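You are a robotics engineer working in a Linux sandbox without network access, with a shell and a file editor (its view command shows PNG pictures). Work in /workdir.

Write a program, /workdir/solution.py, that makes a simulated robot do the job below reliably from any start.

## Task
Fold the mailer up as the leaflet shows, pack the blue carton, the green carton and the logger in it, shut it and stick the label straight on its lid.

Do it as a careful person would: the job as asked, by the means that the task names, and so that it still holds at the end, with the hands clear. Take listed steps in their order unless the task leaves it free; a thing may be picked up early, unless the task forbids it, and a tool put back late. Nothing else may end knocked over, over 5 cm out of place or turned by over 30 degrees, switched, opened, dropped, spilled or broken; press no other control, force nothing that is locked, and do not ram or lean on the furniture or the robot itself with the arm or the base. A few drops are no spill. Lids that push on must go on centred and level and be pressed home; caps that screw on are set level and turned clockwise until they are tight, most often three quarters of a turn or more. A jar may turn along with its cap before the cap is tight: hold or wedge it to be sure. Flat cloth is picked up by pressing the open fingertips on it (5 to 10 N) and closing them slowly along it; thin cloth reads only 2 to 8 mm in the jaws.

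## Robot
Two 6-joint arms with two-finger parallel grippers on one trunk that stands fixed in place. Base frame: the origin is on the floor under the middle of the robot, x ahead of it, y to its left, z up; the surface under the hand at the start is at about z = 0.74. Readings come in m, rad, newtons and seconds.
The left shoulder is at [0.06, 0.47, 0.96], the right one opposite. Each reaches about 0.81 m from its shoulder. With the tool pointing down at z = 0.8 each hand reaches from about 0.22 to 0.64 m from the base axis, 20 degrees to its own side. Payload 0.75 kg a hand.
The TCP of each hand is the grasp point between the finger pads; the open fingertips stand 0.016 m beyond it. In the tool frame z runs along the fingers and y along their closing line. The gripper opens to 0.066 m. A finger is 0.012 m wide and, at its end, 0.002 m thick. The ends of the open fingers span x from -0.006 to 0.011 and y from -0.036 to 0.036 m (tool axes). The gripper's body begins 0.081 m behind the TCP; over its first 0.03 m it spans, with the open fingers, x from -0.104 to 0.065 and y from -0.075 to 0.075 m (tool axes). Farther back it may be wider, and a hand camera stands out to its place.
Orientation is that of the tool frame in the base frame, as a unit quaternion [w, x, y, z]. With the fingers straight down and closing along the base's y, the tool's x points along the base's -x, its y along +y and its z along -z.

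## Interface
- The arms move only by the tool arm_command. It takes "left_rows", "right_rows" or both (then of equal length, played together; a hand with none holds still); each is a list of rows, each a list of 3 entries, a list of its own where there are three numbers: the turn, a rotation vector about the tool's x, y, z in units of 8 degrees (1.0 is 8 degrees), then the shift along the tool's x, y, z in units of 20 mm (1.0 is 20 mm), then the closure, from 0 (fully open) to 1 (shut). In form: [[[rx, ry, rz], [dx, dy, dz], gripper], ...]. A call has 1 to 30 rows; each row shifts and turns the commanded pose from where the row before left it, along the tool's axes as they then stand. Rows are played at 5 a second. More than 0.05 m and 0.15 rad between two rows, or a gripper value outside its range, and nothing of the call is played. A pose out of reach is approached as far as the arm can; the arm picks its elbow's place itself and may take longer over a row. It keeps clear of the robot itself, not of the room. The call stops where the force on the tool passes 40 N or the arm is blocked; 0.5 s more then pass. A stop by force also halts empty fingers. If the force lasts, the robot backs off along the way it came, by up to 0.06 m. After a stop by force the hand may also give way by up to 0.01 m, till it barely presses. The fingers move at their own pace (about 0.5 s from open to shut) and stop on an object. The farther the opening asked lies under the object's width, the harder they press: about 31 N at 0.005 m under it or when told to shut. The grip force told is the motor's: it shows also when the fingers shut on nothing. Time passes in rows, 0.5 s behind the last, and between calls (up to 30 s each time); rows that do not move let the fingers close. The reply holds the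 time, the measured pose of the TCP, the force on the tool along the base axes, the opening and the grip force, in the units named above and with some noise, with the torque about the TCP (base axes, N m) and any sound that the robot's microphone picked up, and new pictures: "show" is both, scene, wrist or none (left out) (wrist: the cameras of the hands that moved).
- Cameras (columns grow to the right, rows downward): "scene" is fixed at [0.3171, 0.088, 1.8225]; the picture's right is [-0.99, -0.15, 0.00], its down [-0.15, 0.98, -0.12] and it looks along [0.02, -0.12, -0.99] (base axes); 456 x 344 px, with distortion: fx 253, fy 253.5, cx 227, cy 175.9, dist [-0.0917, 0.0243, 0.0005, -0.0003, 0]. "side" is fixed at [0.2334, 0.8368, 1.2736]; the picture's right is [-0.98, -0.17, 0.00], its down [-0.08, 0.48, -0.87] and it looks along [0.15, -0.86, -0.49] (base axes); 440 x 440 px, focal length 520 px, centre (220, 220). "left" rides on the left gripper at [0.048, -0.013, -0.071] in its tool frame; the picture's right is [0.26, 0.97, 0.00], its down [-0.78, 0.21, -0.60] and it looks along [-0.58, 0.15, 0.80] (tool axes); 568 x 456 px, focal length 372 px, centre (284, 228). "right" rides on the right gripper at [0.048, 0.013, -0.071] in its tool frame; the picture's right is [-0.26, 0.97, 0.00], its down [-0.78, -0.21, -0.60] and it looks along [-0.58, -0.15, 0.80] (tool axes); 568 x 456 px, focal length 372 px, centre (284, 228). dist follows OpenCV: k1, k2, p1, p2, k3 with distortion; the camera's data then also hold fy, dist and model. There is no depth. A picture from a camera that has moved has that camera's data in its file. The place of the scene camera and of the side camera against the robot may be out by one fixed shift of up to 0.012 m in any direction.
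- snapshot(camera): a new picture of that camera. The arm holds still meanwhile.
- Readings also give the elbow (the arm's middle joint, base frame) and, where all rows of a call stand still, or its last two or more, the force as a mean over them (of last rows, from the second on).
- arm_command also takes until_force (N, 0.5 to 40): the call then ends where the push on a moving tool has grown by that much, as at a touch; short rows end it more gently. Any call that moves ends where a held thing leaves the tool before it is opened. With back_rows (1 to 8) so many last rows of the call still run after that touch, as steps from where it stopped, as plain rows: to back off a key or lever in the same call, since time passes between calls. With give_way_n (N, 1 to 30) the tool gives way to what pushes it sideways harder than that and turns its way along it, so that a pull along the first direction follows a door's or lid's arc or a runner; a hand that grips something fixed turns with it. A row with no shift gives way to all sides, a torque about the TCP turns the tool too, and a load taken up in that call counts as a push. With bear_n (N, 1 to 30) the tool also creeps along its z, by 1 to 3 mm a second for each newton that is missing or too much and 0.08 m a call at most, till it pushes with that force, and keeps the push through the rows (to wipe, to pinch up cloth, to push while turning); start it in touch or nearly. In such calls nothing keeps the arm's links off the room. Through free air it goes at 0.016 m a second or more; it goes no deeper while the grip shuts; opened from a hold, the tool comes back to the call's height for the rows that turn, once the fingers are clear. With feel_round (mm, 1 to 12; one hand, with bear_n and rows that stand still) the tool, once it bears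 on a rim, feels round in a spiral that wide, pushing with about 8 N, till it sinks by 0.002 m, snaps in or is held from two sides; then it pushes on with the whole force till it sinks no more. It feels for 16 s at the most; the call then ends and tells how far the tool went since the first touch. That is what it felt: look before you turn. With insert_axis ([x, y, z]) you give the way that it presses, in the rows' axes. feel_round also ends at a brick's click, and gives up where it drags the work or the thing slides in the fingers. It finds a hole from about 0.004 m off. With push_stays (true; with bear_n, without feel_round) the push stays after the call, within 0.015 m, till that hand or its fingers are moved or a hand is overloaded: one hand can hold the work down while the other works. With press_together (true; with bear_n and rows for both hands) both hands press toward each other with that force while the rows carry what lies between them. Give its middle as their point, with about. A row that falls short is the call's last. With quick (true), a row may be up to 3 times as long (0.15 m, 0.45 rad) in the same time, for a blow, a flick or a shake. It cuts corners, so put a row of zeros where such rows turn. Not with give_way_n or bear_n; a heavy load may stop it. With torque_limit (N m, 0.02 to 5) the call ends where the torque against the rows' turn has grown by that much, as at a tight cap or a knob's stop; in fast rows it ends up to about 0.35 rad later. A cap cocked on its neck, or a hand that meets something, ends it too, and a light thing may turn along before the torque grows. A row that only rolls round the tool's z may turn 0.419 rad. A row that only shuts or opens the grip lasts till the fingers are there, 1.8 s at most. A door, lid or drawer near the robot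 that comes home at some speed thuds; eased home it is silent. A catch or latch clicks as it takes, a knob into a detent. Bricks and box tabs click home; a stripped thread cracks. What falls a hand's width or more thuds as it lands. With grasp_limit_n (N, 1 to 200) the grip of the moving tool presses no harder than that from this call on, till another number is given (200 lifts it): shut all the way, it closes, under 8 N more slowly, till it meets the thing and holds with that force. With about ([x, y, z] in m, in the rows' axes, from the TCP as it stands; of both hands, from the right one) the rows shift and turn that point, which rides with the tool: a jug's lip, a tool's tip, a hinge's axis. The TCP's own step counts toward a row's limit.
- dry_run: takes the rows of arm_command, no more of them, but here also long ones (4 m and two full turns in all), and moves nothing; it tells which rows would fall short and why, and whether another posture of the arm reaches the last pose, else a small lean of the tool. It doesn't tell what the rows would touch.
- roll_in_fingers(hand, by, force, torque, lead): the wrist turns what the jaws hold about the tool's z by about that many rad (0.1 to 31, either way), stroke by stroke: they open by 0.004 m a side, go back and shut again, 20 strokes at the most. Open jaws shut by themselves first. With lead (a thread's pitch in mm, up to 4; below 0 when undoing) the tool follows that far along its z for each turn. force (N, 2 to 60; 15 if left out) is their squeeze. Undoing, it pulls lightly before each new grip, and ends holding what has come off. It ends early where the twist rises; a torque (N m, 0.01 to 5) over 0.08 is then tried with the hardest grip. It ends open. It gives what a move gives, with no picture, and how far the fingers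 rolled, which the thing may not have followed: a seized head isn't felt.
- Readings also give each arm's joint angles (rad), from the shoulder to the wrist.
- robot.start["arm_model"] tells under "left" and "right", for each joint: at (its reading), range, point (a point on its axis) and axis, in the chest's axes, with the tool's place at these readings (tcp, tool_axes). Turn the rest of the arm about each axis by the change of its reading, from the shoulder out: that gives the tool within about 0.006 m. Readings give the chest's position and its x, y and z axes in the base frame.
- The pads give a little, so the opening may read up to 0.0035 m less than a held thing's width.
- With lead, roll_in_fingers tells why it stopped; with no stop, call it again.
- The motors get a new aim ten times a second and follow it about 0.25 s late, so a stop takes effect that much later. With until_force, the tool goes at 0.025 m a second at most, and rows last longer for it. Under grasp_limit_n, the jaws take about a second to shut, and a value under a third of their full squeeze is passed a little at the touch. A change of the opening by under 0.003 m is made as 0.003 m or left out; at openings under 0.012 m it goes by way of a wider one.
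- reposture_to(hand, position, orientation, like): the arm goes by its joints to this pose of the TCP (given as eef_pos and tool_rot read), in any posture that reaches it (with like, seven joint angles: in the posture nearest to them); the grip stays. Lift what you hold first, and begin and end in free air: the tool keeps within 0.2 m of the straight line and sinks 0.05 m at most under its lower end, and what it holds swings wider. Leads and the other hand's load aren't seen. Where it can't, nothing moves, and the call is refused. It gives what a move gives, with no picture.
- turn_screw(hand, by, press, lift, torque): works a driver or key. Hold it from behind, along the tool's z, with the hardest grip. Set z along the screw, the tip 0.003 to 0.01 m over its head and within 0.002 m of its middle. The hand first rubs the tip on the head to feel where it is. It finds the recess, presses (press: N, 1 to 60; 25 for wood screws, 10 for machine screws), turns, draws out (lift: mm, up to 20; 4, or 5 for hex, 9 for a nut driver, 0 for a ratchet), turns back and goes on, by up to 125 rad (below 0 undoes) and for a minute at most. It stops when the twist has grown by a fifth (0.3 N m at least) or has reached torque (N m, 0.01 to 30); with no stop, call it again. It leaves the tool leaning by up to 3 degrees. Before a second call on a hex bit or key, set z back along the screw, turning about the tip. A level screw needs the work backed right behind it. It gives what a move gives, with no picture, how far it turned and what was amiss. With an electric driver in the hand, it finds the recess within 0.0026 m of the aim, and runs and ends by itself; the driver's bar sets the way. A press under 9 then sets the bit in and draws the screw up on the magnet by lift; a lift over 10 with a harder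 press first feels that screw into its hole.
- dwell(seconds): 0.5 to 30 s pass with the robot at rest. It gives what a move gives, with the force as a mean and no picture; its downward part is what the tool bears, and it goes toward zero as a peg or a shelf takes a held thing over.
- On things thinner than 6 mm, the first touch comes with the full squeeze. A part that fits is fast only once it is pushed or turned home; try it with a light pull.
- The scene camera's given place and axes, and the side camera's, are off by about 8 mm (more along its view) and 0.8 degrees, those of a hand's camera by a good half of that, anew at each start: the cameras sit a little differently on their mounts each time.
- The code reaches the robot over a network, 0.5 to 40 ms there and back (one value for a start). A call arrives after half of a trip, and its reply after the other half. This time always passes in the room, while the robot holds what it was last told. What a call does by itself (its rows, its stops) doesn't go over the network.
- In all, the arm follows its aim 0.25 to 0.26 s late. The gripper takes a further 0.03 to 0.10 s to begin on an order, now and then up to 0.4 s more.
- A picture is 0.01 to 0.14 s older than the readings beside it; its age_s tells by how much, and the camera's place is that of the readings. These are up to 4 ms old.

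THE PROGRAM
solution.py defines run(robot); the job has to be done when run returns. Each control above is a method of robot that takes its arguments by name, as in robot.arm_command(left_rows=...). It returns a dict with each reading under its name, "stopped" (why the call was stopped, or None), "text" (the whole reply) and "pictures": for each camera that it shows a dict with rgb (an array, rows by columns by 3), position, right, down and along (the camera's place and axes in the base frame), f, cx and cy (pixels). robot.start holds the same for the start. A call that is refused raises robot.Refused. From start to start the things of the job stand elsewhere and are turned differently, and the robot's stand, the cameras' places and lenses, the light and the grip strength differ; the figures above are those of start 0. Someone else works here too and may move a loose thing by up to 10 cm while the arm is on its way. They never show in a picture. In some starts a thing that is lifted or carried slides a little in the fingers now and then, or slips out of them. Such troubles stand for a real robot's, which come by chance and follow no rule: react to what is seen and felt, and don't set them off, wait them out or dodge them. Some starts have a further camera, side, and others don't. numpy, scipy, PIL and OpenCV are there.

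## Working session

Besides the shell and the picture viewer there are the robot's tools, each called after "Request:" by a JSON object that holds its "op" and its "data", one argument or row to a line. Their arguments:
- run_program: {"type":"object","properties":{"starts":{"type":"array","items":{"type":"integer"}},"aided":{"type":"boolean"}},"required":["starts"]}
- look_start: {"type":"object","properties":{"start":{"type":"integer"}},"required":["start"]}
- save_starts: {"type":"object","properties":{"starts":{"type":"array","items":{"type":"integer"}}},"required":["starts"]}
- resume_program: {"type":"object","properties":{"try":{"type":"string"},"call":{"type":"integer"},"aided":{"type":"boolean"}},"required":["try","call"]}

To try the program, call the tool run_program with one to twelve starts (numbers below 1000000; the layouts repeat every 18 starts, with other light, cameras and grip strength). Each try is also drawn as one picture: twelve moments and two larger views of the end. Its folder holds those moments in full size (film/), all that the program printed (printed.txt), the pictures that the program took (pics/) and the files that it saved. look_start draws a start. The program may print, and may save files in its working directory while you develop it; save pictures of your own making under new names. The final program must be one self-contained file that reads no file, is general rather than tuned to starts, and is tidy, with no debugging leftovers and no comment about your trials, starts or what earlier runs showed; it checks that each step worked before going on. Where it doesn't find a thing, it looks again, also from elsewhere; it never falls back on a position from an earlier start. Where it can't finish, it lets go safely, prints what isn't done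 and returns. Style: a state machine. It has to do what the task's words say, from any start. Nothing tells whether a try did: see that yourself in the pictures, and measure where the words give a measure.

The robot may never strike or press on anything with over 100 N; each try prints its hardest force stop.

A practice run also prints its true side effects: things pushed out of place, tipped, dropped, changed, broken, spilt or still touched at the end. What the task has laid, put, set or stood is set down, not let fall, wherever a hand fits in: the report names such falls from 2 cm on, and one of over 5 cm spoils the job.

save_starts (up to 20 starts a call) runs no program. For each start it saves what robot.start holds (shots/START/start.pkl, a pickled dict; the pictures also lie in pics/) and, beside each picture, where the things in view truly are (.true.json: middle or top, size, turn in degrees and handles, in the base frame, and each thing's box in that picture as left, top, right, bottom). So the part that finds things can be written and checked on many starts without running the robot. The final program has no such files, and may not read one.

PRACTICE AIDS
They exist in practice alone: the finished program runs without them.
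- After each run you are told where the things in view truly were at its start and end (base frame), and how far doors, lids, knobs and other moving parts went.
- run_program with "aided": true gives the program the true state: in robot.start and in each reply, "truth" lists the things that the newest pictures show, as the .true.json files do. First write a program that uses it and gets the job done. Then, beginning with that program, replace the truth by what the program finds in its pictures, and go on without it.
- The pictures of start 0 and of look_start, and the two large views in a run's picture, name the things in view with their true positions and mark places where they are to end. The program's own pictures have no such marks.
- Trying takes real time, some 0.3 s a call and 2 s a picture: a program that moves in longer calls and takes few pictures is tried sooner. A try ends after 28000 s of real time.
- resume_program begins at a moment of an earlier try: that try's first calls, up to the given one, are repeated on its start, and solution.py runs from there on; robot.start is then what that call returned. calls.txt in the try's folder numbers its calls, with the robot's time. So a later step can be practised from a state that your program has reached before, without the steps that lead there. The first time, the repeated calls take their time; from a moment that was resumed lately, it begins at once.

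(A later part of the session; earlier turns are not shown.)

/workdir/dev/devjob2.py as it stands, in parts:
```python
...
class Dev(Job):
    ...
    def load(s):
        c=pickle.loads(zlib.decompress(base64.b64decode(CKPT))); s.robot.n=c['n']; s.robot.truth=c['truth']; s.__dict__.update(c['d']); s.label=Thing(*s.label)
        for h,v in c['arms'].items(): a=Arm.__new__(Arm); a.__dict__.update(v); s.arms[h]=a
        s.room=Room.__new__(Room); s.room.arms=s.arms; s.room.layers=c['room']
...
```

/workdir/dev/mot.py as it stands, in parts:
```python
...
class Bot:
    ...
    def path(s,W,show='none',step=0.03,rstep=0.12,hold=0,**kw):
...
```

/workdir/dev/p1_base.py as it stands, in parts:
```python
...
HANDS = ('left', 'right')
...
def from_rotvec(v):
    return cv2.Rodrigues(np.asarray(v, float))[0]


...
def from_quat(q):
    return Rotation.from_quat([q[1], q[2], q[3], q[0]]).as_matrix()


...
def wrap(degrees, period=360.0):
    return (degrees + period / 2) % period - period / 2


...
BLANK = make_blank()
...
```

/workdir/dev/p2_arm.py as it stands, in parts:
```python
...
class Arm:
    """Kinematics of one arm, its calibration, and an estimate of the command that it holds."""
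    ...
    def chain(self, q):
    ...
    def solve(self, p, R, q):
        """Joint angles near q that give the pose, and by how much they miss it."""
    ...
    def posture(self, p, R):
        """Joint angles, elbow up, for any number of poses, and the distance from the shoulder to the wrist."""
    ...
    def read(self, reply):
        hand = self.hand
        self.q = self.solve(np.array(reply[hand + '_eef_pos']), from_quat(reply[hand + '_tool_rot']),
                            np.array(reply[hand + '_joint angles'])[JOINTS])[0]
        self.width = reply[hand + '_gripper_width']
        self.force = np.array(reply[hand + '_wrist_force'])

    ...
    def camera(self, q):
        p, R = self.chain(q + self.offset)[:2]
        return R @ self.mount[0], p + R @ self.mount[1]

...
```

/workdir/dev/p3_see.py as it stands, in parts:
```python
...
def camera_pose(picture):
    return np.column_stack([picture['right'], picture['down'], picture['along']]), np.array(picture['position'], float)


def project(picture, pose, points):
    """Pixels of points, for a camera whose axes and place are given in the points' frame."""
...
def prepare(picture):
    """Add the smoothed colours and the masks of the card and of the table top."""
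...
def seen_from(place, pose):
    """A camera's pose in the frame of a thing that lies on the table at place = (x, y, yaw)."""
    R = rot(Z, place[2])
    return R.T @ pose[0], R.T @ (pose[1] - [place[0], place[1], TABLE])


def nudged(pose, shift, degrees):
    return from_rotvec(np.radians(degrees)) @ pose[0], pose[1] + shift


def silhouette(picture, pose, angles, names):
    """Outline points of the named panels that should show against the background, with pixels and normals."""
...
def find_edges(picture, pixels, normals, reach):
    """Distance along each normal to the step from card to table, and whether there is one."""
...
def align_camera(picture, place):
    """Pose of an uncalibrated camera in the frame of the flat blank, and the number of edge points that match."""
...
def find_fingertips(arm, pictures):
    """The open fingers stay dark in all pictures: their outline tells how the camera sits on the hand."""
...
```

```bash
cd /workdir; cat runs/068_start3/out.txt | cut -c1-170; ls runs/068_start3 | head -50
```

```text
survey [ 1.  -0.5  0.3] [366.  -15.5 -26.7]
  [30]  | [365. -15. -27.] 
30 pry the left side flap
  [45] Li=15 | [365. -22. -26.] 
45 pry the right side flap
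  [60] Ri=15 | [374.  -9. -26.] 
60 pry the front wall
  slide [370. -10.   0.]
  [71]  | [370.  -4.  -3.] 
  by left
  [86] front=17 | [378.  -9.  -1.] 
86 raise the front wall
  slide [450. -50.   0.]
   > 92 stopped in row 4 (left hand): the force on the tool passed its limit at 40 N (the readings are from after the stop); the commanded pose is now the measured one
raise the front wall: a move was stopped
  [97]  | [383. -13.  -2.] 
  slide [450. -50.   0.]
  [108]  | [450. -44.  -1.] 
  by left
  [123] front=74 | [453. -43.  -2.] 
123 pry the tuck flap
  drag [340. -90. -20.]
  [136]  | [340. -88. -18.] 
  by right
  [150] tuck=9 | [334. -84. -18.] 
150 raise the back wall
  drag [330. -80.   0.]
  [163]  | [327. -78.   1.] 
  by right
  [187] back=77 tuck=12 Li=12 | [327. -79.   2.] 
187 fold the left back ear in
  [202] back=70 Lbe=76 | [329. -77.   2.] 
202 fold the left front ear in
  [217] front=72 Lfe=79 | [330. -75.   2.] 
217 fold the right back ear in
  drag [410. -40.   0.]
  [230] front=74 | [407. -39.   2.] 
  [245] Rbe=38 | [412. -37.   4.] 
  [260] back=68 Rbe=80 | [413. -38.   4.] 
260 fold the right front ear in
  [275] front=72 Rfe=79 | [414. -40.   4.] 
275 raise the right side wall
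  drag [380. -40.   0.]
  [288] front=74 | [379. -36.   2.] 
  [303] front=72 Rbe=88 Ro=44 | [380. -37.   2.] 
303 raise the left side wall
  [318] Lo=44 Li=16 Rbe=80 | [380. -37.   2.] 
318 roll the left inner wall in
  drag [460. -60.   0.]
  [331] front=74 | [457. -59.   2.] 
  [349] front=91 back=84 Lbe=90 Lfe=90 Lo=90 Lt=74 Li=105 Rbe=114 Rfe=87 | [450. -60.   5.] 
349 lock the left side wall
   > 354 heard: click, click
  [359] front=87 back=87 Lt=84 Li=96 | [450. -59.   5.] 
359 roll the right inner wall in
  drag [450.  10.  10.]
  [372] Rfe=83 | [450.   9.  11.] 
  [389] Rbe=90 Rfe=90 Ro=90 Rt=76 Ri=103 | [451.  10.  11.] 
389 lock the right side wall
   > 394 heard: click, click
  [399] front=89 back=89 Rt=86 Ri=94 | [451.   9.  11.] 
399 pack the logger
  drag [430.  40.   0.]
  [412]  | [430.  41.   0.] 
  held logger [-2.   1.2  2.3] tilt 0
  [434]  | [430.  41.   0.] 
  in logger [  0. -39.  12.] 0 tilt 0
434 pack the green carton
  held green carton [-1.6  1.7  0.7] tilt 0
  [456]  | [429.  41.   0.] 
  in green carton [  1. -12.  13.] 0 tilt 0
456 pack the blue carton
  held blue carton [-2.   1.6  1.5] tilt 0
  [478]  | [429.  41.   0.] 
  in blue carton [ 0. 37. 18.] 0 tilt 0
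478 fold the left wing in
  [495] tuck=-4 Lw=86 | [429.  41.   1.] 
495 fold the right wing in
  drag [380. -20.   0.]
  [508]  | [380. -19.   1.] 
  [525] Rw=86 | [379. -19.   0.] 
525 bend the tuck flap
  drag [360. -40.   0.]
  [538]  | [357. -40.   0.] 
  by right
  [554] lid=-11 tuck=53 | [357. -40.   1.] 
554 shut the lid
  drag [ 400. -100.  -10.]
  [567]  | [399. -99. -10.] 
  by right
  [583] lid=91 tuck=88 Lw=89 Rw=89 | [400. -99.  -8.] 
583 stick the label on
  slide [400.  -0.   0.]
  [594] Rt=89 Ri=92 | [406.  -7.  -3.] 
  slide [400.  -0.   0.]
  [605]  | [409.  -7.  -4.] 
  slide [400.  -0.   0.]
  [616]  | [409.  -7.  -4.] 
  slide [400.  -0.   0.]
  [627]  | [411.  -7.  -5.] 
  label off [  66.3 -352.6  -47.2] 20.0 0
stick the label on: no label in hand
  [644] back=91 | [411.  -7.  -5.] 
  slide [400.  -0.   0.]
  [655]  | [412. -10.  -5.] 
  slide [400.  -0.   0.]
  [666]  | [412.  -8.  -6.] 
  slide [400.  -0.   0.]
  [677] Lt=82 Li=97 | [412.  -7.  -6.] 
  slide [400.  -0.   0.]
  [688]  | [415. -10.  -7.] 
  label off [-16.4  -2.1  24.4] 0.0 58
  label off [-15.8  -1.7  25.2] 0.0 59
stick the label on: the left hand cannot reach [ 0.4 -0.   0.8]
  [713]  | [416. -10.  -7.] 
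  slide [400.  -0.   0.]
  [724]  | [414.  -8.  -7.] 
  slide [400.  -0.   0.]
  [735]  | [418.  -9.  -9.] 
  slide [400.  -0.   0.]
  [746]  | [416.  -8.  -8.] 
  slide [400.  -0.   0.]
  [757] Lt=80 Li=99 | [419. -11.  -8.] 
   > 764 stopped in row 2 (right hand): the force on the tool passed its limit at 42 N (the readings are from after the stop); the commanded pose is now the measured one
stick the label on: a move was stopped
  [769]  | [419. -11.  -8.] 
  slide [400.  -0.   0.]
  [780]  | [412.  -9.  -6.] 
  slide [400.  -0.   0.]
  [791]  | [413.  -7.  -6.] 
  slide [400.  -0.   0.]
  [802]  | [416. -11.  -7.] 
  slide [400.  -0.   0.]
  [813]  | [415. -10.  -7.] 
   > 819 stopped in row 2 (right hand): the force on the tool passed its limit at 42 N (the readings are from after the stop); the commanded pose is now the measured one
stick the label on: a move was stopped
  [824]  | [415. -10.  -7.] 
Traceback (most recent call last):
  File "solution.py", line 1550, in run2
    if state.name not in SKIP: job.achieve(state)
                               ~~~~~~~~~~~^^^^^^^
  File "solution.py", line 1449, in achieve
    raise Trouble(state.name)
<run_path>.Trouble: stick the label on

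calls 824 real 1865 s
calls.txt
ck_123.pkl
ck_150.pkl
ck_187.pkl
ck_202.pkl
ck_217.pkl
ck_260.pkl
ck_275.pkl
ck_30.pkl
ck_303.pkl
ck_318.pkl
ck_349.pkl
ck_359.pkl
ck_389.pkl
ck_399.pkl
ck_434.pkl
ck_45.pkl
ck_456.pkl
ck_478.pkl
ck_495.pkl
ck_525.pkl
ck_554.pkl
ck_583.pkl
ck_60.pkl
ck_86.pkl
film
film.png
log.pkl
out.txt
pics
printed.txt
solution.py
```

```bash
cd /workdir; ls runs/068_start1/pics | head -40; ls runs/068_start1/pics | wc -l; cat runs/068_start1/pics/$(ls runs/068_start1/pics | grep left.json | sed -n 2p); echo; sed -n 1,12p runs/068_start1/calls.txt | cut -c1-300; ls shots/1 shots/1/pics; nproc; free -g
```

```text
000_left.json
000_left.png
000_right.json
000_right.png
000_scene.json
000_scene.png
000_side.json
000_side.png
002_scene.json
002_scene.png
003_side.json
003_side.png
005_left.json
005_left.png
008_left.json
008_left.png
011_left.json
011_left.png
013_left.json
013_left.png
016_left.json
016_left.png
020_right.json
020_right.png
022_right.json
022_right.png
025_right.json
025_right.png
027_right.json
027_right.png
030_right.json
030_right.png
032_scene.json
032_scene.png
034_left.json
034_left.png
035_right.json
035_right.png
036_scene.json
036_scene.png
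100
{"position": [0.3165, 0.0165, 1.0094], "right": [-0.2544, 0.9671, 0.0015], "down": [0.7759, 0.2032, 0.5972], "along": [0.5772, 0.1531, -0.8021], "f": 372.5, "cx": 284.0, "cy": 228.0, "age_s": 0.026}
1 4.2 s arm_command
2 4.2 s snapshot
3 4.3 s snapshot
4 8.6 s arm_command
5 8.6 s snapshot
6 11.1 s arm_command
7 11.1 s snapshot
8 16.9 s arm_command
9 16.9 s snapshot
10 21.3 s arm_command
11 21.3 s snapshot
12 25.9 s arm_command
shots/1:
pics
start.pkl

shots/1/pics:
000_left.json
000_left.png
000_left.true.json
000_right.json
000_right.png
000_right.true.json
000_scene.json
000_scene.png
000_scene.true.json
000_side.json
000_side.png
000_side.true.json
2
               total        used        free      shared  buff/cache   available
Mem:               3           0           3           0           0           3
Swap:              0           0           0
```

```bash
cd /workdir; cat > dev/ds.py <<'E'
"""dataset helpers"""
import glob, json, pickle, os, sys
import numpy as np, cv2
from PIL import Image
D=os.path.dirname(os.path.abspath(__file__))
def load_parts(g,parts=('p1_base','p2_arm','p3_see','p4_plan','p5_job','p6_run')):
    for p in parts: exec(compile(open(f'{D}/{p}.py').read(),p,'exec'),g)
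def start_of(n): return pickle.load(open(f'{D}/../shots/{n%18}/start.pkl','rb'))
def shots(run):
    fs=sorted(glob.glob(f'{D}/../runs/{run}/pics/*.png'),key=lambda f:int(os.path.basename(f).split('_')[0]))
    return [f for f in fs if not os.path.basename(f).startswith('000')]
def picture(f):
    d=json.load(open(f[:-4]+'.json')); d['rgb']=np.array(Image.open(f).convert('RGB')); d['name']=f[:-4].split('_')[-1]; d['file']=f; return d
def log(run): return pickle.load(open(f'{D}/../runs/{run}/log.pkl','rb'))
E
cat > dev/t30.py <<'E'
import ds; from ds import *
load_parts(globals())
np.set_printoptions(linewidth=200,suppress=True,precision=1)
out={}
for run in ['068_start%d'%n for n in (0,1,3,5,8,9,10,12)]+['066_start17']:
    n=int(run.split('start')[1]); st=start_of(n); L=log(run); fs=shots(run)
    arms={h:Arm(st,h) for h in HANDS}
    m=L[0]['truth']['mailer']; place=np.array([*m['centre'][:2],wrap(m['yaw']+90.,180)])
    last=max(p['shot'] for p in L[1]['pictures'])
    items=[]
    for f in fs[:last]:
        p=prepare(picture(f)); h=p['name']
        if h in HANDS:
            a=arms[h]; R0,p0=camera_pose(st['pictures'][h]); tp,tR=np.array(st[h+'_eef_pos']),from_quat(st[h+'_tool_rot'])
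            mR,mp=tR.T@R0,tR.T@(p0-tp); R,c=camera_pose(p); R=Rotation.from_matrix(R@mR.T).as_matrix(); t=c-R@mp
            p['q']=a.solve(t,R,a.posture(t,R)[0])[0]; p['pose']=a.camera(p['q'])
        else: p['pose']=camera_pose(st['pictures'][h])
        pose,count=align_camera(p,place)
        found,pix,nor=silhouette(p,pose,{},tuple(BLANK)); sh,good=find_edges(p,pix,nor,3); good&=np.abs(sh)<1.5
        items.append(dict(name=h,q=p.get('q'),seen=pose,count=count,pts=np.vstack([x for _,x in found])[good],tar=(pix+nor*sh[:,None])[good],nor=nor[good],rms=sh[good].std(),cam={k:p[k] for k in ('f','fy','cx','cy','dist') if k in p},pose=p['pose'],smooth=p['smooth'] if h in HANDS else None))
    tips={}
    for h in HANDS:
        ps=[dict(i['cam'],smooth=i['smooth']) for i in items if i['name']==h][:5]; tips[h]=find_fingertips(arms[h],ps)[0]
    for i in items: del i['smooth']
    print(run,[(i['name'][0],i['count'],round(i['rms'],2)) for i in items],tips['left']*1000,tips['right']*1000)
    out[run]=dict(place=place,items=items,tips=tips)
pickle.dump(out,open('/tmp/cal.pkl','wb'))
E
cd dev; time python3 t30.py | sed 's/np.float..//g'
```

```text
068_start0 [('s', 284, (0.19)), ('s', 284, (0.22)), ('l', 129, (0.37)), ('l', 86, (0.42)), ('l', 181, (0.31)), ('l', 158, (0.35)), ('l', 188, (0.39)), ('r', 140, (0.32)), ('r', 110, (0.43)), ('r', 212, (0.36)), ('r', 177, (0.4)), ('r', 150, (0.33)), ('s', 285, (0.2)), ('l', 227, (0.25)), ('r', 237, (0.32)), ('s', 264, (0.21))] [-1.5  3.1  4.1] [5.9 2.6 0.3]
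068_start1 [('s', 260, (0.23)), ('s', 220, (0.37)), ('l', 117, (0.35)), ('l', 73, (0.35)), ('l', 134, (0.3)), ('l', 121, (0.3)), ('l', 157, (0.36)), ('r', 151, (0.31)), ('r', 101, (0.41)), ('r', 200, (0.44)), ('r', 134, (0.38)), ('r', 110, (0.37)), ('s', 258, (0.22)), ('l', 197, (0.28)), ('r', 224, (0.29)), ('s', 211, (0.24))] [ -0.    1.9 -10.8] [ 3.1 -1.2 -7.9]
068_start3 [('s', 263, (0.26)), ('s', 247, (0.27)), ('l', 119, (0.33)), ('l', 79, (0.36)), ('l', 138, (0.29)), ('l', 126, (0.36)), ('l', 163, (0.34)), ('r', 130, (0.34)), ('r', 99, (0.46)), ('r', 198, (0.39)), ('r', 168, (0.41)), ('r', 128, (0.37)), ('s', 263, (0.25)), ('l', 206, (0.26)), ('r', 220, (0.32)), ('s', 262, (0.25))] [-1.5  0.2 -2.3] [-0.4  4.  -2.4]
068_start5 [('s', 221, (0.24)), ('s', 245, (0.22)), ('l', 131, (0.37)), ('l', 96, (0.42)), ('l', 157, (0.37)), ('l', 154, (0.4)), ('l', 164, (0.4)), ('r', 118, (0.33)), ('r', 89, (0.45)), ('r', 171, (0.34)), ('r', 165, (0.43)), ('r', 172, (0.34)), ('s', 225, (0.25)), ('l', 193, (0.28)), ('r', 179, (0.29)), ('s', 222, (0.23))] [-4.5 -4.8  5.8] [-2.4  3.6  1.8]
068_start8 [('s', 237, (0.26)), ('s', 214, (0.28)), ('l', 136, (0.42)), ('l', 78, (0.38)), ('l', 139, (0.26)), ('l', 135, (0.34)), ('l', 139, (0.36)), ('r', 129, (0.3)), ('r', 89, (0.43)), ('r', 199, (0.39)), ('r', 153, (0.41)), ('r', 114, (0.47)), ('s', 237, (0.28)), ('l', 189, (0.25)), ('r', 211, (0.31)), ('s', 226, (0.26))] [ 2.7 -3.6 -6. ] [-1.6  3.3  3.6]
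068_start9 [('s', 296, (0.22)), ('s', 284, (0.24)), ('l', 127, (0.38)), ('l', 91, (0.38)), ('l', 188, (0.31)), ('l', 146, (0.37)), ('l', 188, (0.37)), ('r', 116, (0.31)), ('r', 98, (0.4)), ('r', 192, (0.34)), ('r', 173, (0.48)), ('r', 176, (0.37)), ('s', 297, (0.23)), ('l', 225, (0.32)), ('r', 211, (0.26)), ('s', 243, (0.24))] [-0.1  0.9  4.4] [  1.2  -2.1 -11.2]
068_start10 [('s', 215, (0.21)), ('s', 212, (0.21)), ('l', 126, (0.34)), ('l', 84, (0.41)), ('l', 185, (0.35)), ('l', 179, (0.45)), ('l', 115, (0.43)), ('r', 129, (0.39)), ('r', 90, (0.38)), ('r', 149, (0.3)), ('r', 143, (0.35)), ('r', 139, (0.35)), ('s', 215, (0.25)), ('l', 195, (0.28)), ('r', 177, (0.28)), ('s', 190, (0.23))] [ 4.3 -2.1  2. ] [-0.4 -0.3 -8.2]
068_start12 [('s', 225, (0.23)), ('s', 252, (0.2)), ('l', 131, (0.33)), ('l', 87, (0.4)), ('l', 168, (0.3)), ('l', 165, (0.43)), ('l', 128, (0.42)), ('r', 130, (0.32)), ('r', 89, (0.4)), ('r', 178, (0.3)), ('r', 195, (0.38)), ('r', 128, (0.37)), ('s', 225, (0.23)), ('l', 187, (0.32)), ('r', 180, (0.33)), ('s', 184, (0.21))] [-0.5  0.8 -2.3] [ 1.  -0.5  1.9]
066_start17 [('s', 232, (0.26)), ('s', 255, (0.22)), ('l', 123, (0.33)), ('l', 92, (0.44)), ('l', 193, (0.3)), ('l', 160, (0.45)), ('l', 151, (0.42)), ('r', 129, (0.33)), ('r', 86, (0.39)), ('r', 169, (0.34)), ('r', 154, (0.44)), ('r', 121, (0.39)), ('s', 232, (0.27)), ('l', 183, (0.3)), ('r', 219, (0.31)), ('s', 238, (0.28))] [ 0.2 -0.7  7.6] [-8.8  2.3  5.7]
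real	0m16.085s
user	0m14.909s
sys	0m0.894s
```

```bash
cd /workdir/dev; cat > t31.py <<'E'
import ds; from ds import *
load_parts(globals())
np.set_printoptions(linewidth=220,suppress=True,precision=2)
C=pickle.load(open('/tmp/cal.pkl','rb'))
def load(a,q):
    p,R,points,axes=a.chain(q)
    weights=((1,7.8,(points[1]+2*points[2])/3),(2,7.4,(points[2]+points[4])/2),(5,8.8,0.6*points[4]+0.4*p-0.01*R[:,0]))
    return sum(w*np.cross(axes,c-points)[:,2]*(np.arange(6)<=last) for last,w,c in weights)
def fit(run,mode,fixed):
    d=C[run]; st=start_of(int(run.split('start')[1])); arms={h:Arm(st,h) for h in HANDS}
    items=[i for i in d['items'] if i['name'] in HANDS]
    for i in items: i['load']=load(arms[i['name']],i['q'])
    N=26
    def unpack(x):
        return d['place']+x[:3]*([0.0003,0.0003,0.3] if fixed else [0.02,0.02,3]),{h:x[3+N*k:3+N*k+N] for k,h in enumerate(HANDS)}
    def res(x,prior=True):
        where,P=unpack(x); out=[]
        for i in items:
            a=arms[i['name']]; v=P[i['name']]
            off=v[:6]*np.radians([1.5,1.5,1.5,2.5,2.5,2.5])
            if 'c' in mode: off=off-v[12:18]*np.array([0,.005,.005,.02,.02,.02])*i['load']
            if 'b' in mode: off=off-v[18:24]*.005*np.tanh(i['load']/0.1)
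            p,R=a.chain(i['q']+off)[:2]; m=nudged(a.mount,d['tips'][i['name']]+v[6:9]*0.001,v[9:12]*0.5)
            cam=dict(i['cam']); 
            if 'f' in mode: cam['f']=cam['f']*(1+0.01*v[24])
            if 'k' in mode: cam['dist']=[0.02*v[25],0,0,0,0]
            out.append(((project(cam,seen_from(where,(R@m[0],p+R@m[1])),i['pts'])-i['tar'])*i['nor']).sum(1))
        return np.concatenate([o/2 for o in out]+[x]) if prior else out
    s=least_squares(res,np.zeros(3+2*N),max_nfev=15)
    where,P=unpack(s.x); r=res(s.x,False)
    print(run[4:],mode,'fix' if fixed else 'free','rms %.2f'%np.concatenate(r).std(),(where-d['place'])*[1000,1000,1],np.array([x.std() for x in r]).round(1))
    if fixed and len(sys.argv)>2:
        for h in HANDS: v=P[h]; print('     ',h[0],'off',(v[:6]*[1.5,1.5,1.5,2.5,2.5,2.5]).round(1),'m',v[6:9].round(1),(v[9:12]*.5).round(1),'c',(v[13:18]*[5,5,20,20,20]).round(1),'b',(v[19:24]*5).round(1),'f',v[24:].round(1))
for mode in sys.argv[1].split(','):
    for run in C:
        for fixed in (1,0): fit(run,mode,fixed)
E
time python3 t31.py -,cbfk v
```

```text
start0 - fix rms 0.53 [-1.72 -0.05 -0.32] [0.5 0.6 0.3 0.5 0.6 0.5 0.7 0.4 0.6 0.7 0.4 0.5]
      l off [ 0.6  0.   0.1 -1.8 -0.1 -4.7] m [-1.3  0.   2.6] [-0.1  0.7  0.2] c [-0. -0.  0.  0.  0.] b [ 0.  0. -0.  0. -0.] f [0. 0.]
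      r off [-0.1  0.4 -1.  -0.2  2.3 -0.1] m [-0.8 -0.8  3.2] [-0.5  0.1  0.1] c [0. 0. 0. 0. 0.] b [0. 0. 0. 0. 0.] f [0. 0.]
start0 - free rms 0.42 [-4.7  -0.78 -0.48] [0.5 0.6 0.3 0.5 0.4 0.4 0.5 0.4 0.4 0.4 0.3 0.4]
start1 - fix rms 0.76 [ 2.54 -0.55 -1.01] [0.5 0.8 0.7 0.5 0.8 0.6 1.  0.5 0.7 0.7 0.4 0.8]
      l off [-0.2  0.2 -0.1  1.6 -1.8  1.5] m [ 1.9 -0.6  1.7] [-0.1 -0.5 -0. ] c [-0. -0.  0. -0.  0.] b [ 0. -0.  0. -0.  0.] f [-0. -0.]
      r off [-0.3 -0.5  0.5  1.9 -1.6  1. ] m [ 0.9 -0.   2. ] [0.1 0.4 0.1] c [0. 0. 0. 0. 0.] b [0. 0. 0. 0. 0.] f [0. 0.]
start1 - free rms 0.52 [ 7.36 -0.64 -0.84] [0.4 0.6 0.5 0.4 0.4 0.6 0.6 0.5 0.6 0.6 0.5 0.4]
start3 - fix rms 0.45 [0.24 0.1  0.44] [0.4 0.5 0.4 0.4 0.4 0.3 0.6 0.4 0.5 0.5 0.3 0.4]
      l off [-0.  -0.1  0.   0.3 -0.3  2.1] m [ 0.5 -0.1  2.4] [ 0.1 -0.3 -0.1] c [-0. -0. -0. -0. -0.] b [-0. -0. -0.  0.  0.] f [-0. -0.]
      r off [-0.1 -0.1 -0.   0.2 -0.2  0.1] m [ 0.4 -0.3  3. ] [-0.2 -0.1  0.1] c [0. 0. 0. 0. 0.] b [0. 0. 0. 0. 0.] f [0. 0.]
start3 - free rms 0.44 [0.61 0.22 0.48] [0.4 0.5 0.4 0.4 0.4 0.3 0.5 0.4 0.5 0.5 0.3 0.4]
start5 - fix rms 0.55 [-0.8  -0.61  0.2 ] [0.4 0.5 0.6 0.6 0.6 0.6 0.6 0.5 0.6 0.5 0.4 0.3]
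      l off [ 0.2 -0.2  0.2  0.2 -0.6  0.2] m [0.9 0.5 1.6] [ 0.2 -0.3 -0.2] c [-0.  0.  0. -0.  0.] b [-0.  0.  0.  0. -0.] f [-0.  0.]
      r off [ 0.4 -0.  -0.1 -1.4  0.3  0.3] m [-0.2 -0.7  2.8] [-0.2  0.3  0.1] c [0. 0. 0. 0. 0.] b [0. 0. 0. 0. 0.] f [0. 0.]
start5 - free rms 0.50 [-2.47 -1.52  0.33] [0.4 0.5 0.6 0.6 0.6 0.4 0.6 0.5 0.5 0.4 0.4 0.3]
start8 - fix rms 0.63 [1.26 0.61 0.27] [0.5 0.6 0.4 0.6 0.4 0.5 0.8 0.6 0.8 0.9 0.4 0.5]
      l off [ 0.4 -0.3  0.6 -1.4 -1.  -1.9] m [0.  0.  3.6] [-0.1  0.1  0.1] c [0. 0. 0. 0. 0.] b [-0. -0. -0.  0.  0.] f [ 0. -0.]
      r off [ 1.2 -0.1  0.3 -0.6 -3.4  4.7] m [-0.2  0.1  2.4] [-0.1  0.4  0.2] c [0. 0. 0. 0. 0.] b [0. 0. 0. 0. 0.] f [0. 0.]
start8 - free rms 0.49 [5.26 2.06 0.33] [0.5 0.5 0.3 0.5 0.4 0.4 0.7 0.5 0.7 0.5 0.3 0.4]
start9 - fix rms 0.52 [-1.79 -0.41 -0.07] [0.6 0.6 0.4 0.4 0.5 0.5 0.5 0.4 0.5 0.6 0.4 0.4]
      l off [-0.2  0.2 -0.4  0.5  1.3 -1.7] m [-0.9  0.5  2. ] [-0.1  0.2  0. ] c [ 0. -0. -0. -0.  0.] b [-0.  0. -0. -0. -0.] f [ 0. -0.]
      r off [ 0.7  0.3 -0.6 -2.1  1.7  3.1] m [-1.6 -0.2  3.5] [-0.2  0.4  0.1] c [0. 0. 0. 0. 0.] b [0. 0. 0. 0. 0.] f [0. 0.]
start9 - free rms 0.45 [-3.62 -1.14 -0.04] [0.5 0.6 0.4 0.4 0.4 0.4 0.4 0.5 0.5 0.5 0.4 0.3]
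start10 - fix rms 0.54 [-0.44 -0.3   0.19] [0.5 0.6 0.6 0.6 0.7 0.6 0.5 0.4 0.5 0.5 0.5 0.3]
      l off [-0.2 -0.1  0.1  1.1 -0.  -1. ] m [0.4 1.  1. ] [ 0.7 -0.3 -0.2] c [ 0. -0. -0. -0. -0.] b [ 0.  0. -0. -0. -0.] f [ 0. -0.]
      r off [ 0.8  0.2 -0.7 -1.7  0.7 -1.7] m [-0.  -0.8  3.9] [-0.5 -0.3  0.1] c [0. 0. 0. 0. 0.] b [0. 0. 0. 0. 0.] f [0. 0.]
start10 - free rms 0.53 [-1.44 -0.6   0.25] [0.5 0.6 0.6 0.6 0.7 0.5 0.4 0.4 0.5 0.4 0.5 0.3]
start12 - fix rms 0.53 [0.55 0.34 0.34] [0.4 0.6 0.5 0.6 0.7 0.4 0.5 0.4 0.4 0.6 0.4 0.4]
      l off [ 0.6  0.  -0.1 -0.6 -0.2  1.2] m [ 0.6 -0.4  1.7] [-0.4  0.2 -0. ] c [-0. -0. -0. -0. -0.] b [-0.  0.  0. -0.  0.] f [0. 0.]
      r off [-0.1  0.1 -0.1  0.8 -0.4 -2.7] m [-0.2 -0.4  2.1] [-0.3  0.  -0. ] c [0. 0. 0. 0. 0.] b [0. 0. 0. 0. 0.] f [0. 0.]
start12 - free rms 0.51 [1.57 0.8  0.26] [0.4 0.6 0.5 0.6 0.7 0.3 0.5 0.4 0.5 0.5 0.4 0.4]
start17 - fix rms 0.59 [ 0.11 -0.38 -0.28] [0.4 0.5 0.4 0.7 0.5 0.5 0.6 0.4 0.8 0.5 0.5 0.6]
      l off [ 2.3  0.3 -0.3 -4.5 -1.5  0.2] m [-0.1  0.7  0.8] [ 0.5  0.5 -0.2] c [-0.  0. -0. -0.  0.] b [-0. -0. -0.  0. -0.] f [ 0. -0.]
      r off [-1.4  0.2 -0.3  2.   1.7  2.1] m [-1.3 -0.3  3.3] [-0.1  0.2  0. ] c [0. 0. 0. 0. 0.] b [0. 0. 0. 0. 0.] f [0. 0.]
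start17 - free rms 0.58 [ 0.33 -0.9  -0.26] [0.4 0.5 0.5 0.6 0.6 0.4 0.6 0.4 0.8 0.5 0.5 0.6]
start0 cbfk fix rms 0.45 [-0.49  0.01 -0.44] [0.4 0.4 0.3 0.4 0.4 0.4 0.5 0.5 0.5 0.4 0.3 0.4]
      l off [ 0.7  1.  -0.9 -2.   0.2 -4.7] m [-0.2 -0.1  0.6] [-0.2  0.5  0.2] c [-0.8  1.3 -7.7  2.6  3.2] b [ 0.6 -0.6  0.1 -0.1  2. ] f [-0.   0.2]
      r off [-0.2  0.7 -0.9 -0.3  2.2 -0.1] m [ 0.4 -0.4  1.6] [-0.5  0.2  0.1] c [-0.9 -0.6 -9.8 -4.7  5.4] b [ 0.4 -0.5  0.7  1.3  2.8] f [0.6 0.5]
start0 cbfk free rms 0.39 [-4.88 -1.8  -0.55] [0.4 0.5 0.3 0.4 0.4 0.4 0.5 0.4 0.4 0.3 0.3 0.4]
start1 cbfk fix rms 0.52 [ 0.75 -0.38 -0.87] [0.6 0.6 0.5 0.6 0.6 0.4 0.5 0.4 0.5 0.5 0.3 0.3]
      l off [-0.3 -1.9  1.2  1.9 -2.5  1.5] m [ 0.5 -0.6  2.6] [ 0.  -0.1  0. ] c [ 2.   1.1  5.3 20.8 -4.3] b [-1.2  0.8  1.7 -4.4 -2.8] f [0.5 0.2]
      r off [-0.3 -0.9  1.1  2.  -1.8  0.9] m [0.2 0.  1.5] [0.1 0.6 0. ] c [  0.8  -1.6   1.3 -11.9 -18.2] b [ -0.6   0.7  -2.1   0.5 -10.5] f [-0.  -0.1]
start1 cbfk free rms 0.43 [ 5.56 -1.94 -0.94] [0.4 0.5 0.4 0.3 0.4 0.4 0.5 0.4 0.5 0.5 0.4 0.3]
start3 cbfk fix rms 0.39 [-0.06  0.02  0.32] [0.4 0.4 0.3 0.4 0.4 0.4 0.5 0.4 0.4 0.4 0.3 0.3]
      l off [ 0.   0.3 -0.2  0.2 -0.2  2.1] m [ 0.7 -0.3  1.5] [ 0.  -0.4 -0.1] c [-0.3  0.3 -5.3 12.  -2. ] b [ 0.2 -0.2  0.6 -3.1 -1.2] f [-0.1 -0. ]
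      r off [-0.  -0.3  0.1  0.2 -0.6  0.2] m [ 0.5 -0.2  1.6] [-0.2 -0.   0.1] c [  0.4   1.7 -15.1  -8.1  -6.7] b [-0.2  0.   1.3  0.6 -4.1] f [ 0.1 -0.1]
start3 cbfk free rms 0.39 [-0.4   0.1   0.35] [0.4 0.4 0.3 0.5 0.4 0.4 0.5 0.4 0.4 0.4 0.3 0.3]
start5 cbfk fix rms 0.44 [-0.2  -0.16  0.3 ] [0.4 0.5 0.4 0.4 0.4 0.5 0.5 0.4 0.5 0.4 0.4 0.4]
      l off [ 0.1  0.2  0.5  0.3 -0.7  0.3] m [0.6 0.3 1.1] [ 0.1 -0.2 -0.1] c [ -0.7  -1.3 -11.7 -15.2  -7.4] b [ 0.1  0.3  1.3  1.4 -4.4] f [-0.3  0.2]
      r off [ 0.5  0.7 -0.6 -1.5  0.3  0.2] m [ 0.9 -0.5  1.1] [-0.1  0.2  0.2] c [ -1.    1.1 -13.   -9.3   2.4] b [ 0.4 -0.4  1.   0.6  1.5] f [0.2 0.3]
start5 cbfk free rms 0.41 [-2.92 -1.69  0.3 ] [0.4 0.5 0.4 0.4 0.4 0.4 0.5 0.4 0.5 0.4 0.4 0.4]
start8 cbfk fix rms 0.50 [0.46 0.05 0.31] [0.5 0.5 0.4 0.7 0.4 0.4 0.5 0.4 0.6 0.5 0.4 0.4]
      l off [ 0.6 -0.6  0.2 -1.5 -1.4 -1.7] m [ 0.5 -0.   2.4] [-0.   0.1  0. ] c [ 0.3  3.6 -8.3 -6.9 -3.7] b [-0.4  0.1  0.6  0.  -1.6] f [0.4 0.1]
      r off [ 1.5 -0.4 -0.4 -0.8 -3.7  4.9] m [0.1 0.1 1.4] [-0.1  0.4  0.2] c [ 0.9  5.1 -2.2  3.  -8.4] b [-0.2 -0.3 -0.1 -2.2 -4.7] f [ 0.1 -0.3]
start8 cbfk free rms 0.43 [6.81 1.23 0.28] [0.4 0.5 0.3 0.5 0.4 0.4 0.5 0.4 0.5 0.5 0.3 0.4]
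start9 cbfk fix rms 0.45 [-0.49 -0.15 -0.08] [0.4 0.5 0.3 0.4 0.4 0.4 0.4 0.5 0.6 0.5 0.4 0.4]
      l off [-0.2  1.  -0.5  0.4  1.6 -1.6] m [-0.1  0.1  1.1] [-0.2  0.1  0. ] c [-0.9 -2.5 -6.3 11.   4.6] b [ 0.6 -0.3  0.5 -1.6  2.9] f [-0.1  0.3]
      r off [ 0.6  1.2 -1.1 -2.1  1.9  3.1] m [0.1 0.1 1.1] [-0.1  0.3  0.1] c [ -1.2  -0.3 -10.8  -7.4   4.5] b [ 0.8 -0.7  0.6  1.   2.4] f [0.5 0.3]
start9 cbfk free rms 0.40 [-3.57 -1.78 -0.13] [0.4 0.5 0.3 0.4 0.4 0.3 0.4 0.4 0.5 0.4 0.3 0.3]
start10 cbfk fix rms 0.45 [-0.12  0.04  0.29] [0.4 0.5 0.5 0.5 0.6 0.4 0.4 0.3 0.5 0.4 0.4 0.4]
      l off [-0.3  0.4  0.2  1.3 -0.1 -1. ] m [0.4 0.8 0.8] [ 0.6 -0.4 -0.2] c [ -0.9  -1.   -1.2 -13.   -7.7] b [ 0.3  0.2 -0.1  0.9 -5. ] f [-0.1 -0. ]
      r off [ 0.7  0.6 -0.3 -1.6  0.7 -1.8] m [ 0.4 -0.5  2.3] [-0.4 -0.2  0.1] c [-0.4 -3.  -5.6 -8.1 -5.4] b [ 0.4 -0.2 -0.7  1.2 -2.9] f [0.1 0.5]
start10 cbfk free rms 0.44 [-1.76  0.95  0.38] [0.4 0.5 0.5 0.5 0.6 0.4 0.4 0.3 0.5 0.4 0.4 0.4]
start12 cbfk fix rms 0.41 [0.08 0.22 0.25] [0.4 0.5 0.4 0.5 0.5 0.4 0.4 0.4 0.4 0.4 0.3 0.3]
      l off [ 0.6  0.5 -0.1 -0.6 -0.3  1.2] m [-0.1 -0.4  1.5] [-0.5  0.2  0. ] c [ -0.7  -0.2  -2.2 -11.7 -10.8] b [ 0.3 -0.1  0.   0.3 -5.7] f [-0.5 -0.1]
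      r off [-0.1 -0.4 -0.5  0.7 -0.7 -2.6] m [ 0.4 -0.2  1. ] [-0.3  0.  -0. ] c [ 0.7  3.8 -3.7 16.5 -0.4] b [-0.3 -0.3  0.5 -3.5 -0.7] f [0.3 0.1]
start12 cbfk free rms 0.40 [0.4  1.83 0.3 ] [0.4 0.5 0.3 0.5 0.4 0.4 0.5 0.4 0.4 0.4 0.3 0.3]
start17 cbfk fix rms 0.47 [ 0.02  0.06 -0.21] [0.4 0.5 0.4 0.5 0.5 0.5 0.5 0.4 0.6 0.4 0.4 0.4]
      l off [ 2.3  0.4  0.2 -4.4 -1.6  0.3] m [-0.2  0.6  0.8] [ 0.4  0.5 -0.1] c [ -0.4  -1.8   0.6   2.9 -12.8] b [ 0.3  0.1  0.1 -1.1 -6.7] f [-0.  -0.2]
      r off [-1.1  0.4 -1.7  1.8  1.8  2.1] m [ 0.  -0.3  1.8] [-0.1  0.   0.1] c [ 0.1  5.6 -8.8 16.7  8. ] b [ 0.3 -1.1  1.2 -2.5  5. ] f [0.2 0.1]
start17 cbfk free rms 0.47 [ 0.25  0.38 -0.23] [0.4 0.5 0.4 0.5 0.5 0.5 0.5 0.4 0.6 0.5 0.4 0.5]
real	0m26.086s
user	0m45.031s
sys	0m0.242s
```

```bash
cd /workdir/dev; cat > t32.py <<'E'
import ds; from ds import *
load_parts(globals())
np.set_printoptions(linewidth=220,suppress=True,precision=2)
C=pickle.load(open('/tmp/cal.pkl','rb'))
def load(a,q):
    p,R,points,axes=a.chain(q)
    weights=((1,7.8,(points[1]+2*points[2])/3),(2,7.4,(points[2]+points[4])/2),(5,8.8,0.6*points[4]+0.4*p-0.01*R[:,0]))
    return sum(w*np.cross(axes,c-points)[:,2]*(np.arange(6)<=last) for last,w,c in weights)
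def fit(run,mode,h):
    d=C[run]; st=start_of(int(run.split('start')[1])); a=Arm(st,h)
    items=[i for i in d['items'] if i['name']==h]
    for i in items: i['load']=load(a,i['q'])
    def res(v,prior=True):
        out=[]; where=d['place']+[0,0,0.3*v[24]]
        for i in items:
            off=v[:6]*np.radians([1.5,1.5,1.5,2.5,2.5,2.5])
            if 'c' in mode: off=off-v[12:18]*np.array([0,.005,.005,.02,.02,.02])*i['load']
            p,R=a.chain(i['q']+off)[:2]; m=nudged(a.mount,d['tips'][h]+v[6:9]*(0.006 if 'm' in mode else 0.001),v[9:12]*0.5)
            if 's' in mode: p=p+v[18:21]*0.008
            if 'r' in mode: Q=from_rotvec(v[21:24]*0.02); p=a.points[1]+Q@(p-a.points[1]); R=Q@R
            out.append(((project(i['cam'],seen_from(where,(R@m[0],p+R@m[1])),i['pts'])-i['tar'])*i['nor']).sum(1))
        return np.concatenate([o/1 for o in out]+[v]) if prior else out
    s=least_squares(res,np.zeros(25),max_nfev=15); v=s.x; r=res(s.x,False)
    print(run[4:].ljust(7),h[0],mode,'rms %.2f (%.2f)'%(np.concatenate(r).std(),np.sqrt(np.average([i['rms']**2 for i in items],weights=[len(i['pts']) for i in items]))),'off',(v[:6]*[1.5,1.5,1.5,2.5,2.5,2.5]).round(1),'m',(v[6:9]*(6 if 'm' in mode else 1)).round(1),(v[9:12]*.5).round(1),
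      *(['c',(v[13:18]*[5,5,20,20,20]).round(1)] if 'c' in mode else []),*(['s',(v[18:21]*8).round(1)] if 's' in mode else []),*(['r',np.degrees(v[21:24]*.02).round(1)] if 'r' in mode else []))
for mode in sys.argv[1].split(','):
    for run in C:
        for h in HANDS: fit(run,mode,h)
E
time python3 t32.py s,m,smc
```

```text
start0  l s rms 0.39 (0.34) off [ 0.1  0.1 -0.  -1.9  0.2 -4.9] m [-0.5  0.1  1.4] [-0.1  0.5  0.2] s [-2.1 -4.1 -0.9]
start0  r s rms 0.40 (0.36) off [ 0.2  0.  -0.2 -0.1  1.9 -0.2] m [-0.3 -0.7  3.2] [-0.5  0.1  0.1] s [6.8 0.1 1.1]
start1  l s rms 0.42 (0.32) off [-0.9 -0.1  0.   1.7 -2.2  1.7] m [-0.3 -0.5  3.6] [-0.  -0.1  0.1] s [-10.1   0.7  -0.1]
start1  r s rms 0.54 (0.37) off [ 0.2 -0.  -0.2  1.8 -1.3  0.6] m [ 0.1 -0.4  3. ] [0.1 0.5 0.1] s [ 0.6 -4.1  0.9]
start3  l s rms 0.42 (0.32) off [ 0.3 -0.   0.1  0.3 -0.4  2.1] m [ 0.5 -0.1  3. ] [ 0.1 -0.3 -0.1] s [3.2 2.1 1.2]
start3  r s rms 0.42 (0.38) off [-0.6  0.  -0.   0.2 -0.3 -0. ] m [ 0.3 -0.5  3.6] [-0.2 -0.   0.1] s [-3.7  2.1  1.4]
start5  l s rms 0.54 (0.37) off [ 0.5 -0.3  0.4  0.2 -0.7  0.3] m [1.2 0.5 2. ] [ 0.2 -0.3 -0.2] s [3.4 1.2 0.6]
start5  r s rms 0.41 (0.36) off [ 0.1 -0.1  0.3 -1.4  0.1 -0. ] m [ 0.3 -1.1  2.8] [-0.2  0.2  0.2] s [-0.6  3.7  1.9]
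start8  l s rms 0.38 (0.33) off [-0.1  0.1  0.1 -1.6 -0.8 -2.5] m [-0.3  0.1  2. ] [-0.2  0.2  0.1] s [-5.5 -3.2 -0.6]
start8  r s rms 0.54 (0.38) off [ 0.6  0.4 -0.3 -0.7 -3.2  4.4] m [-1.  -0.2  2.8] [-0.2  0.5  0.1] s [-8.2 -0.3  0.8]
start9  l s rms 0.44 (0.35) off [-0.2  0.1 -0.3  0.4  1.4 -1.7] m [-0.3  0.5  2. ] [-0.1  0.1 -0. ] s [ 2.1 -0.7 -0.3]
start9  r s rms 0.42 (0.36) off [ 0.6  0.3 -0.3 -2.   1.5  2.9] m [-1.  -0.4  3.8] [-0.2  0.3  0.2] s [3.3 1.6 2.1]
start10 l s rms 0.59 (0.38) off [ 0.  -0.2  0.3  1.2 -0.1 -1.1] m [0.5 1.1 1.4] [ 0.7 -0.3 -0.2] s [2.7 0.7 0.4]
start10 r s rms 0.43 (0.34) off [ 0.5  0.2 -0.6 -1.7  0.7 -1.9] m [ 0.4 -1.   4.1] [-0.5 -0.4  0.2] s [-1.3  2.1  0.2]
start12 l s rms 0.56 (0.36) off [ 0.6  0.3 -0.4 -0.7 -0.1  1. ] m [ 0.5 -0.3  1.5] [-0.4  0.2 -0. ] s [-0.4 -0.2  0.4]
start12 r s rms 0.41 (0.35) off [-0.4  0.1  0.   0.8 -0.7 -2.7] m [-0.7 -0.4  3.4] [-0.3  0.2 -0.1] s [-2.9 -0.3  2.1]
start17 l s rms 0.50 (0.37) off [ 1.8  0.4 -0.5 -4.5 -1.4 -0. ] m [0.  0.9 0.1] [ 0.5  0.5 -0.2] s [-4.5 -3.  -0.8]
start17 r s rms 0.59 (0.37) off [-1.5  0.4 -0.5  1.9  2.   1.6] m [-1.  -0.6  2.5] [-0.   0.2  0.1] s [-0.4  2.2 -0.2]
start0  l m rms 0.51 (0.34) off [ 0.4 -0.2  0.3 -1.7 -0.2 -4.5] m [-1.5 -0.   3.9] [-0.1  0.7  0.2]
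start0  r m rms 0.65 (0.36) off [-0.3  0.3 -1.  -0.2  2.2  0.2] m [-1.1 -0.8  4.1] [-0.5  0.2  0. ]
start1  l m rms 0.85 (0.32) off [ 0.1  0.4 -0.3  1.5 -1.7  0.8] m [ 1.9 -0.4  0.5] [-0.1 -0.4 -0. ]
start1  r m rms 0.74 (0.37) off [-0.1 -0.3  0.3  1.8 -1.4  0.5] m [ 1.  -0.8  1.5] [0.1 0.4 0. ]
start3  l m rms 0.43 (0.32) off [-0.  -0.1  0.1  0.3 -0.3  2.1] m [ 0.6 -0.   2.8] [ 0.1 -0.3 -0.1]
start3  r m rms 0.45 (0.38) off [-0.1 -0.1 -0.   0.2 -0.2  0.1] m [ 0.5 -0.6  3.3] [-0.2 -0.1  0. ]
start5  l m rms 0.54 (0.37) off [ 0.1 -0.3  0.4  0.2 -0.6  0.5] m [1.2 0.6 2. ] [ 0.2 -0.3 -0. ]
start5  r m rms 0.60 (0.36) off [ 0.4 -0.3  0.1 -1.3  0.1  0.6] m [-0.4 -0.8  3.9] [-0.2  0.3  0. ]
start8  l m rms 0.38 (0.33) off [ 0.7 -0.   0.2 -1.5 -0.9 -2.4] m [-0.4  0.2  2.7] [-0.2  0.2  0.1]
start8  r m rms 0.76 (0.38) off [ 1.3 -0.   0.3 -0.7 -3.4  4.3] m [-0.2 -0.4  1.9] [-0.2  0.4  0.2]
start9  l m rms 0.48 (0.35) off [-0.4 -0.1 -0.2  0.5  1.1 -1.3] m [-0.8  0.5  3.1] [-0.1  0.2  0.1]
start9  r m rms 0.60 (0.36) off [ 0.5 -0.1 -0.3 -1.9  1.4  3.5] m [-2. -0.  5.] [-0.2  0.5  0.1]
start10 l m rms 0.59 (0.38) off [-0.3 -0.2  0.2  1.2 -0.1 -0.8] m [0.5 1.3 1.5] [ 0.7 -0.3  0. ]
start10 r m rms 0.46 (0.34) off [ 0.7  0.  -0.5 -1.6  0.6 -1.4] m [-0.  -1.1  5.1] [-0.5 -0.3 -0.1]
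start12 l m rms 0.56 (0.36) off [ 0.7  0.3 -0.4 -0.7 -0.   0.9] m [ 0.5 -0.3  1.5] [-0.4  0.2 -0. ]
start12 r m rms 0.48 (0.35) off [-0.1  0.2 -0.2  0.7 -0.4 -2.8] m [-0.2 -0.7  1.9] [-0.3  0.  -0.1]
start17 l m rms 0.50 (0.37) off [ 2.3  0.4 -0.4 -4.5 -1.4  0.2] m [-0.   1.   0.4] [ 0.5  0.5 -0. ]
start17 r m rms 0.63 (0.37) off [-1.3  0.1 -0.3  2.   1.7  1.9] m [-1.8 -0.5  3.8] [-0.1  0.3  0.1]
start0  l smc rms 0.36 (0.34) off [ 0.3  0.3 -0.9 -1.9  0.  -4.7] m [-0.2  0.1  1.6] [-0.1  0.4  0.2] c [-0.2  4.1 -1.5 -3.4 12.3] s [-1.  -2.8 -0.1]
start0  r smc rms 0.39 (0.36) off [ 0.3 -0.2 -0.1 -0.1  1.7 -0. ] m [ 0.1 -0.8  2.6] [-0.5  0.1  0. ] c [  0.4   1.3   1.1  -3.6 -25.6] s [7.7 0.9 1. ]
start1  l smc rms 0.40 (0.32) off [-0.8  0.  -0.1  1.7 -2.3  1.6] m [-0.2 -0.5  5.3] [ 0.  -0.2 -0.1] c [-0.1  0.7  4.5  4.5 21.1] s [-9.6  1.8  2. ]
start1  r smc rms 0.41 (0.37) off [ 0.2 -0.3  1.   1.9 -1.3  0.7] m [-0.5 -0.3  3.1] [0.1 0.6 0. ] c [ -0.1  -5.7  -4.8   1.2 -30.1] s [ 1.7 -4.8 -0.9]
start3  l smc rms 0.38 (0.32) off [ 0.3 -0.1  0.4  0.4 -0.4  2.1] m [0.6 0.1 4.1] [ 0.1 -0.4 -0.1] c [-0.2 -0.8  6.9 -2.3 -7.4] s [3.6 1.8 1.5]
start3  r smc rms 0.41 (0.38) off [-0.5 -0.5  0.3  0.2 -0.5  0.1] m [ 0.2 -0.6  3. ] [-0.2  0.   0. ] c [  0.5   0.8  -3.2  -2.6 -20.5] s [-2.2  2.3  0.6]
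start5  l smc rms 0.40 (0.37) off [ 0.3 -0.9  1.   0.3 -0.7  0.3] m [ 1.1  0.3 -0.2] [ 0.1 -0.2 -0. ] c [  0.3  -0.4  -3.1 -13.5 -27. ] s [ 4.3 -0.7 -3.4]
start5  r smc rms 0.39 (0.36) off [ 0.1 -0.2  0.  -1.4 -0.   0.2] m [ 0.7 -1.4  2.6] [-0.2  0.1  0. ] c [ 0.1  2.6  4.4 -7.2  2. ] s [0.3 4.5 1.7]
start8  l smc rms 0.37 (0.33) off [ 0.  -0.3  0.  -1.6 -1.  -2.5] m [-0.2  0.3  2. ] [-0.1  0.2  0.1] c [ 0.4  2.1  2.1 -3.4 14.2] s [-4.3 -3.6 -0.8]
start8  r smc rms 0.44 (0.38) off [ 0.6  0.5 -0.8 -0.8 -3.3  4.4] m [-0.8 -0.4  3.9] [-0.2  0.5  0.2] c [0.1 2.5 7.  4.1 2.1] s [-8.8 -0.3  3.1]
start9  l smc rms 0.41 (0.35) off [-0.2  0.6 -0.9  0.4  1.5 -1.5] m [-0.1  0.5  2.3] [-0.1  0.1  0.1] c [-0.6  0.9  0.5 -1.5 30.4] s [1.6 0.2 0.1]
start9  r smc rms 0.38 (0.36) off [ 0.7  0.6 -0.6 -2.   1.5  3. ] m [-0.7 -0.6  4.3] [-0.2  0.2  0.1] c [ -0.4   1.6   4.5  -4.2 -13.6] s [3.7 1.5 3.1]
start10 l smc rms 0.45 (0.38) off [ 0.  -0.7  0.7  1.3 -0.3 -0.8] m [ 0.8  0.9 -1.1] [ 0.6 -0.4  0. ] c [  0.2   0.6  -3.1 -16.3 -38.5] s [ 4.7 -1.  -3.1]
start10 r smc rms 0.38 (0.34) off [ 0.3 -0.2  0.3 -1.6  0.7 -1.9] m [ 0.  -1.2  3.9] [-0.4 -0.3 -0.1] c [  0.3  -3.5   0.2  -0.3 -24.7] s [-1.5  3.1 -1.1]
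start12 l smc rms 0.42 (0.36) off [ 0.6 -0.   0.1 -0.6  0.   0.9] m [ 0.6 -0.4 -0.1] [-0.5  0.2 -0. ] c [ -0.3  -0.9   1.7 -12.7 -12.1] s [ 0.7 -1.1 -3.6]
start12 r smc rms 0.39 (0.35) off [-0.2  0.4 -0.3  0.8 -0.8 -2.5] m [-0.7 -0.5  4.5] [-0.4  0.1 -0.1] c [-0.2  1.   1.   5.7  3.3] s [-2.3 -2.1  4.4]
start17 l smc rms 0.39 (0.37) off [ 1.6 -0.   0.1 -4.4 -1.3  0. ] m [ 0.1  1.1 -0.4] [ 0.4  0.4 -0. ] c [  0.1  -1.3   8.5  -5.7 -16.6] s [-3.4 -4.9 -3. ]
start17 r smc rms 0.47 (0.37) off [-1.2  0.5 -1.3  1.9  1.8  1.9] m [-0.8 -0.8  4.8] [-0.1  0.1  0.1] c [ 0.   3.9  5.9  8.  59.7] s [1.  0.2 3.2]
real	0m8.164s
user	0m15.805s
sys	0m0.111s
```

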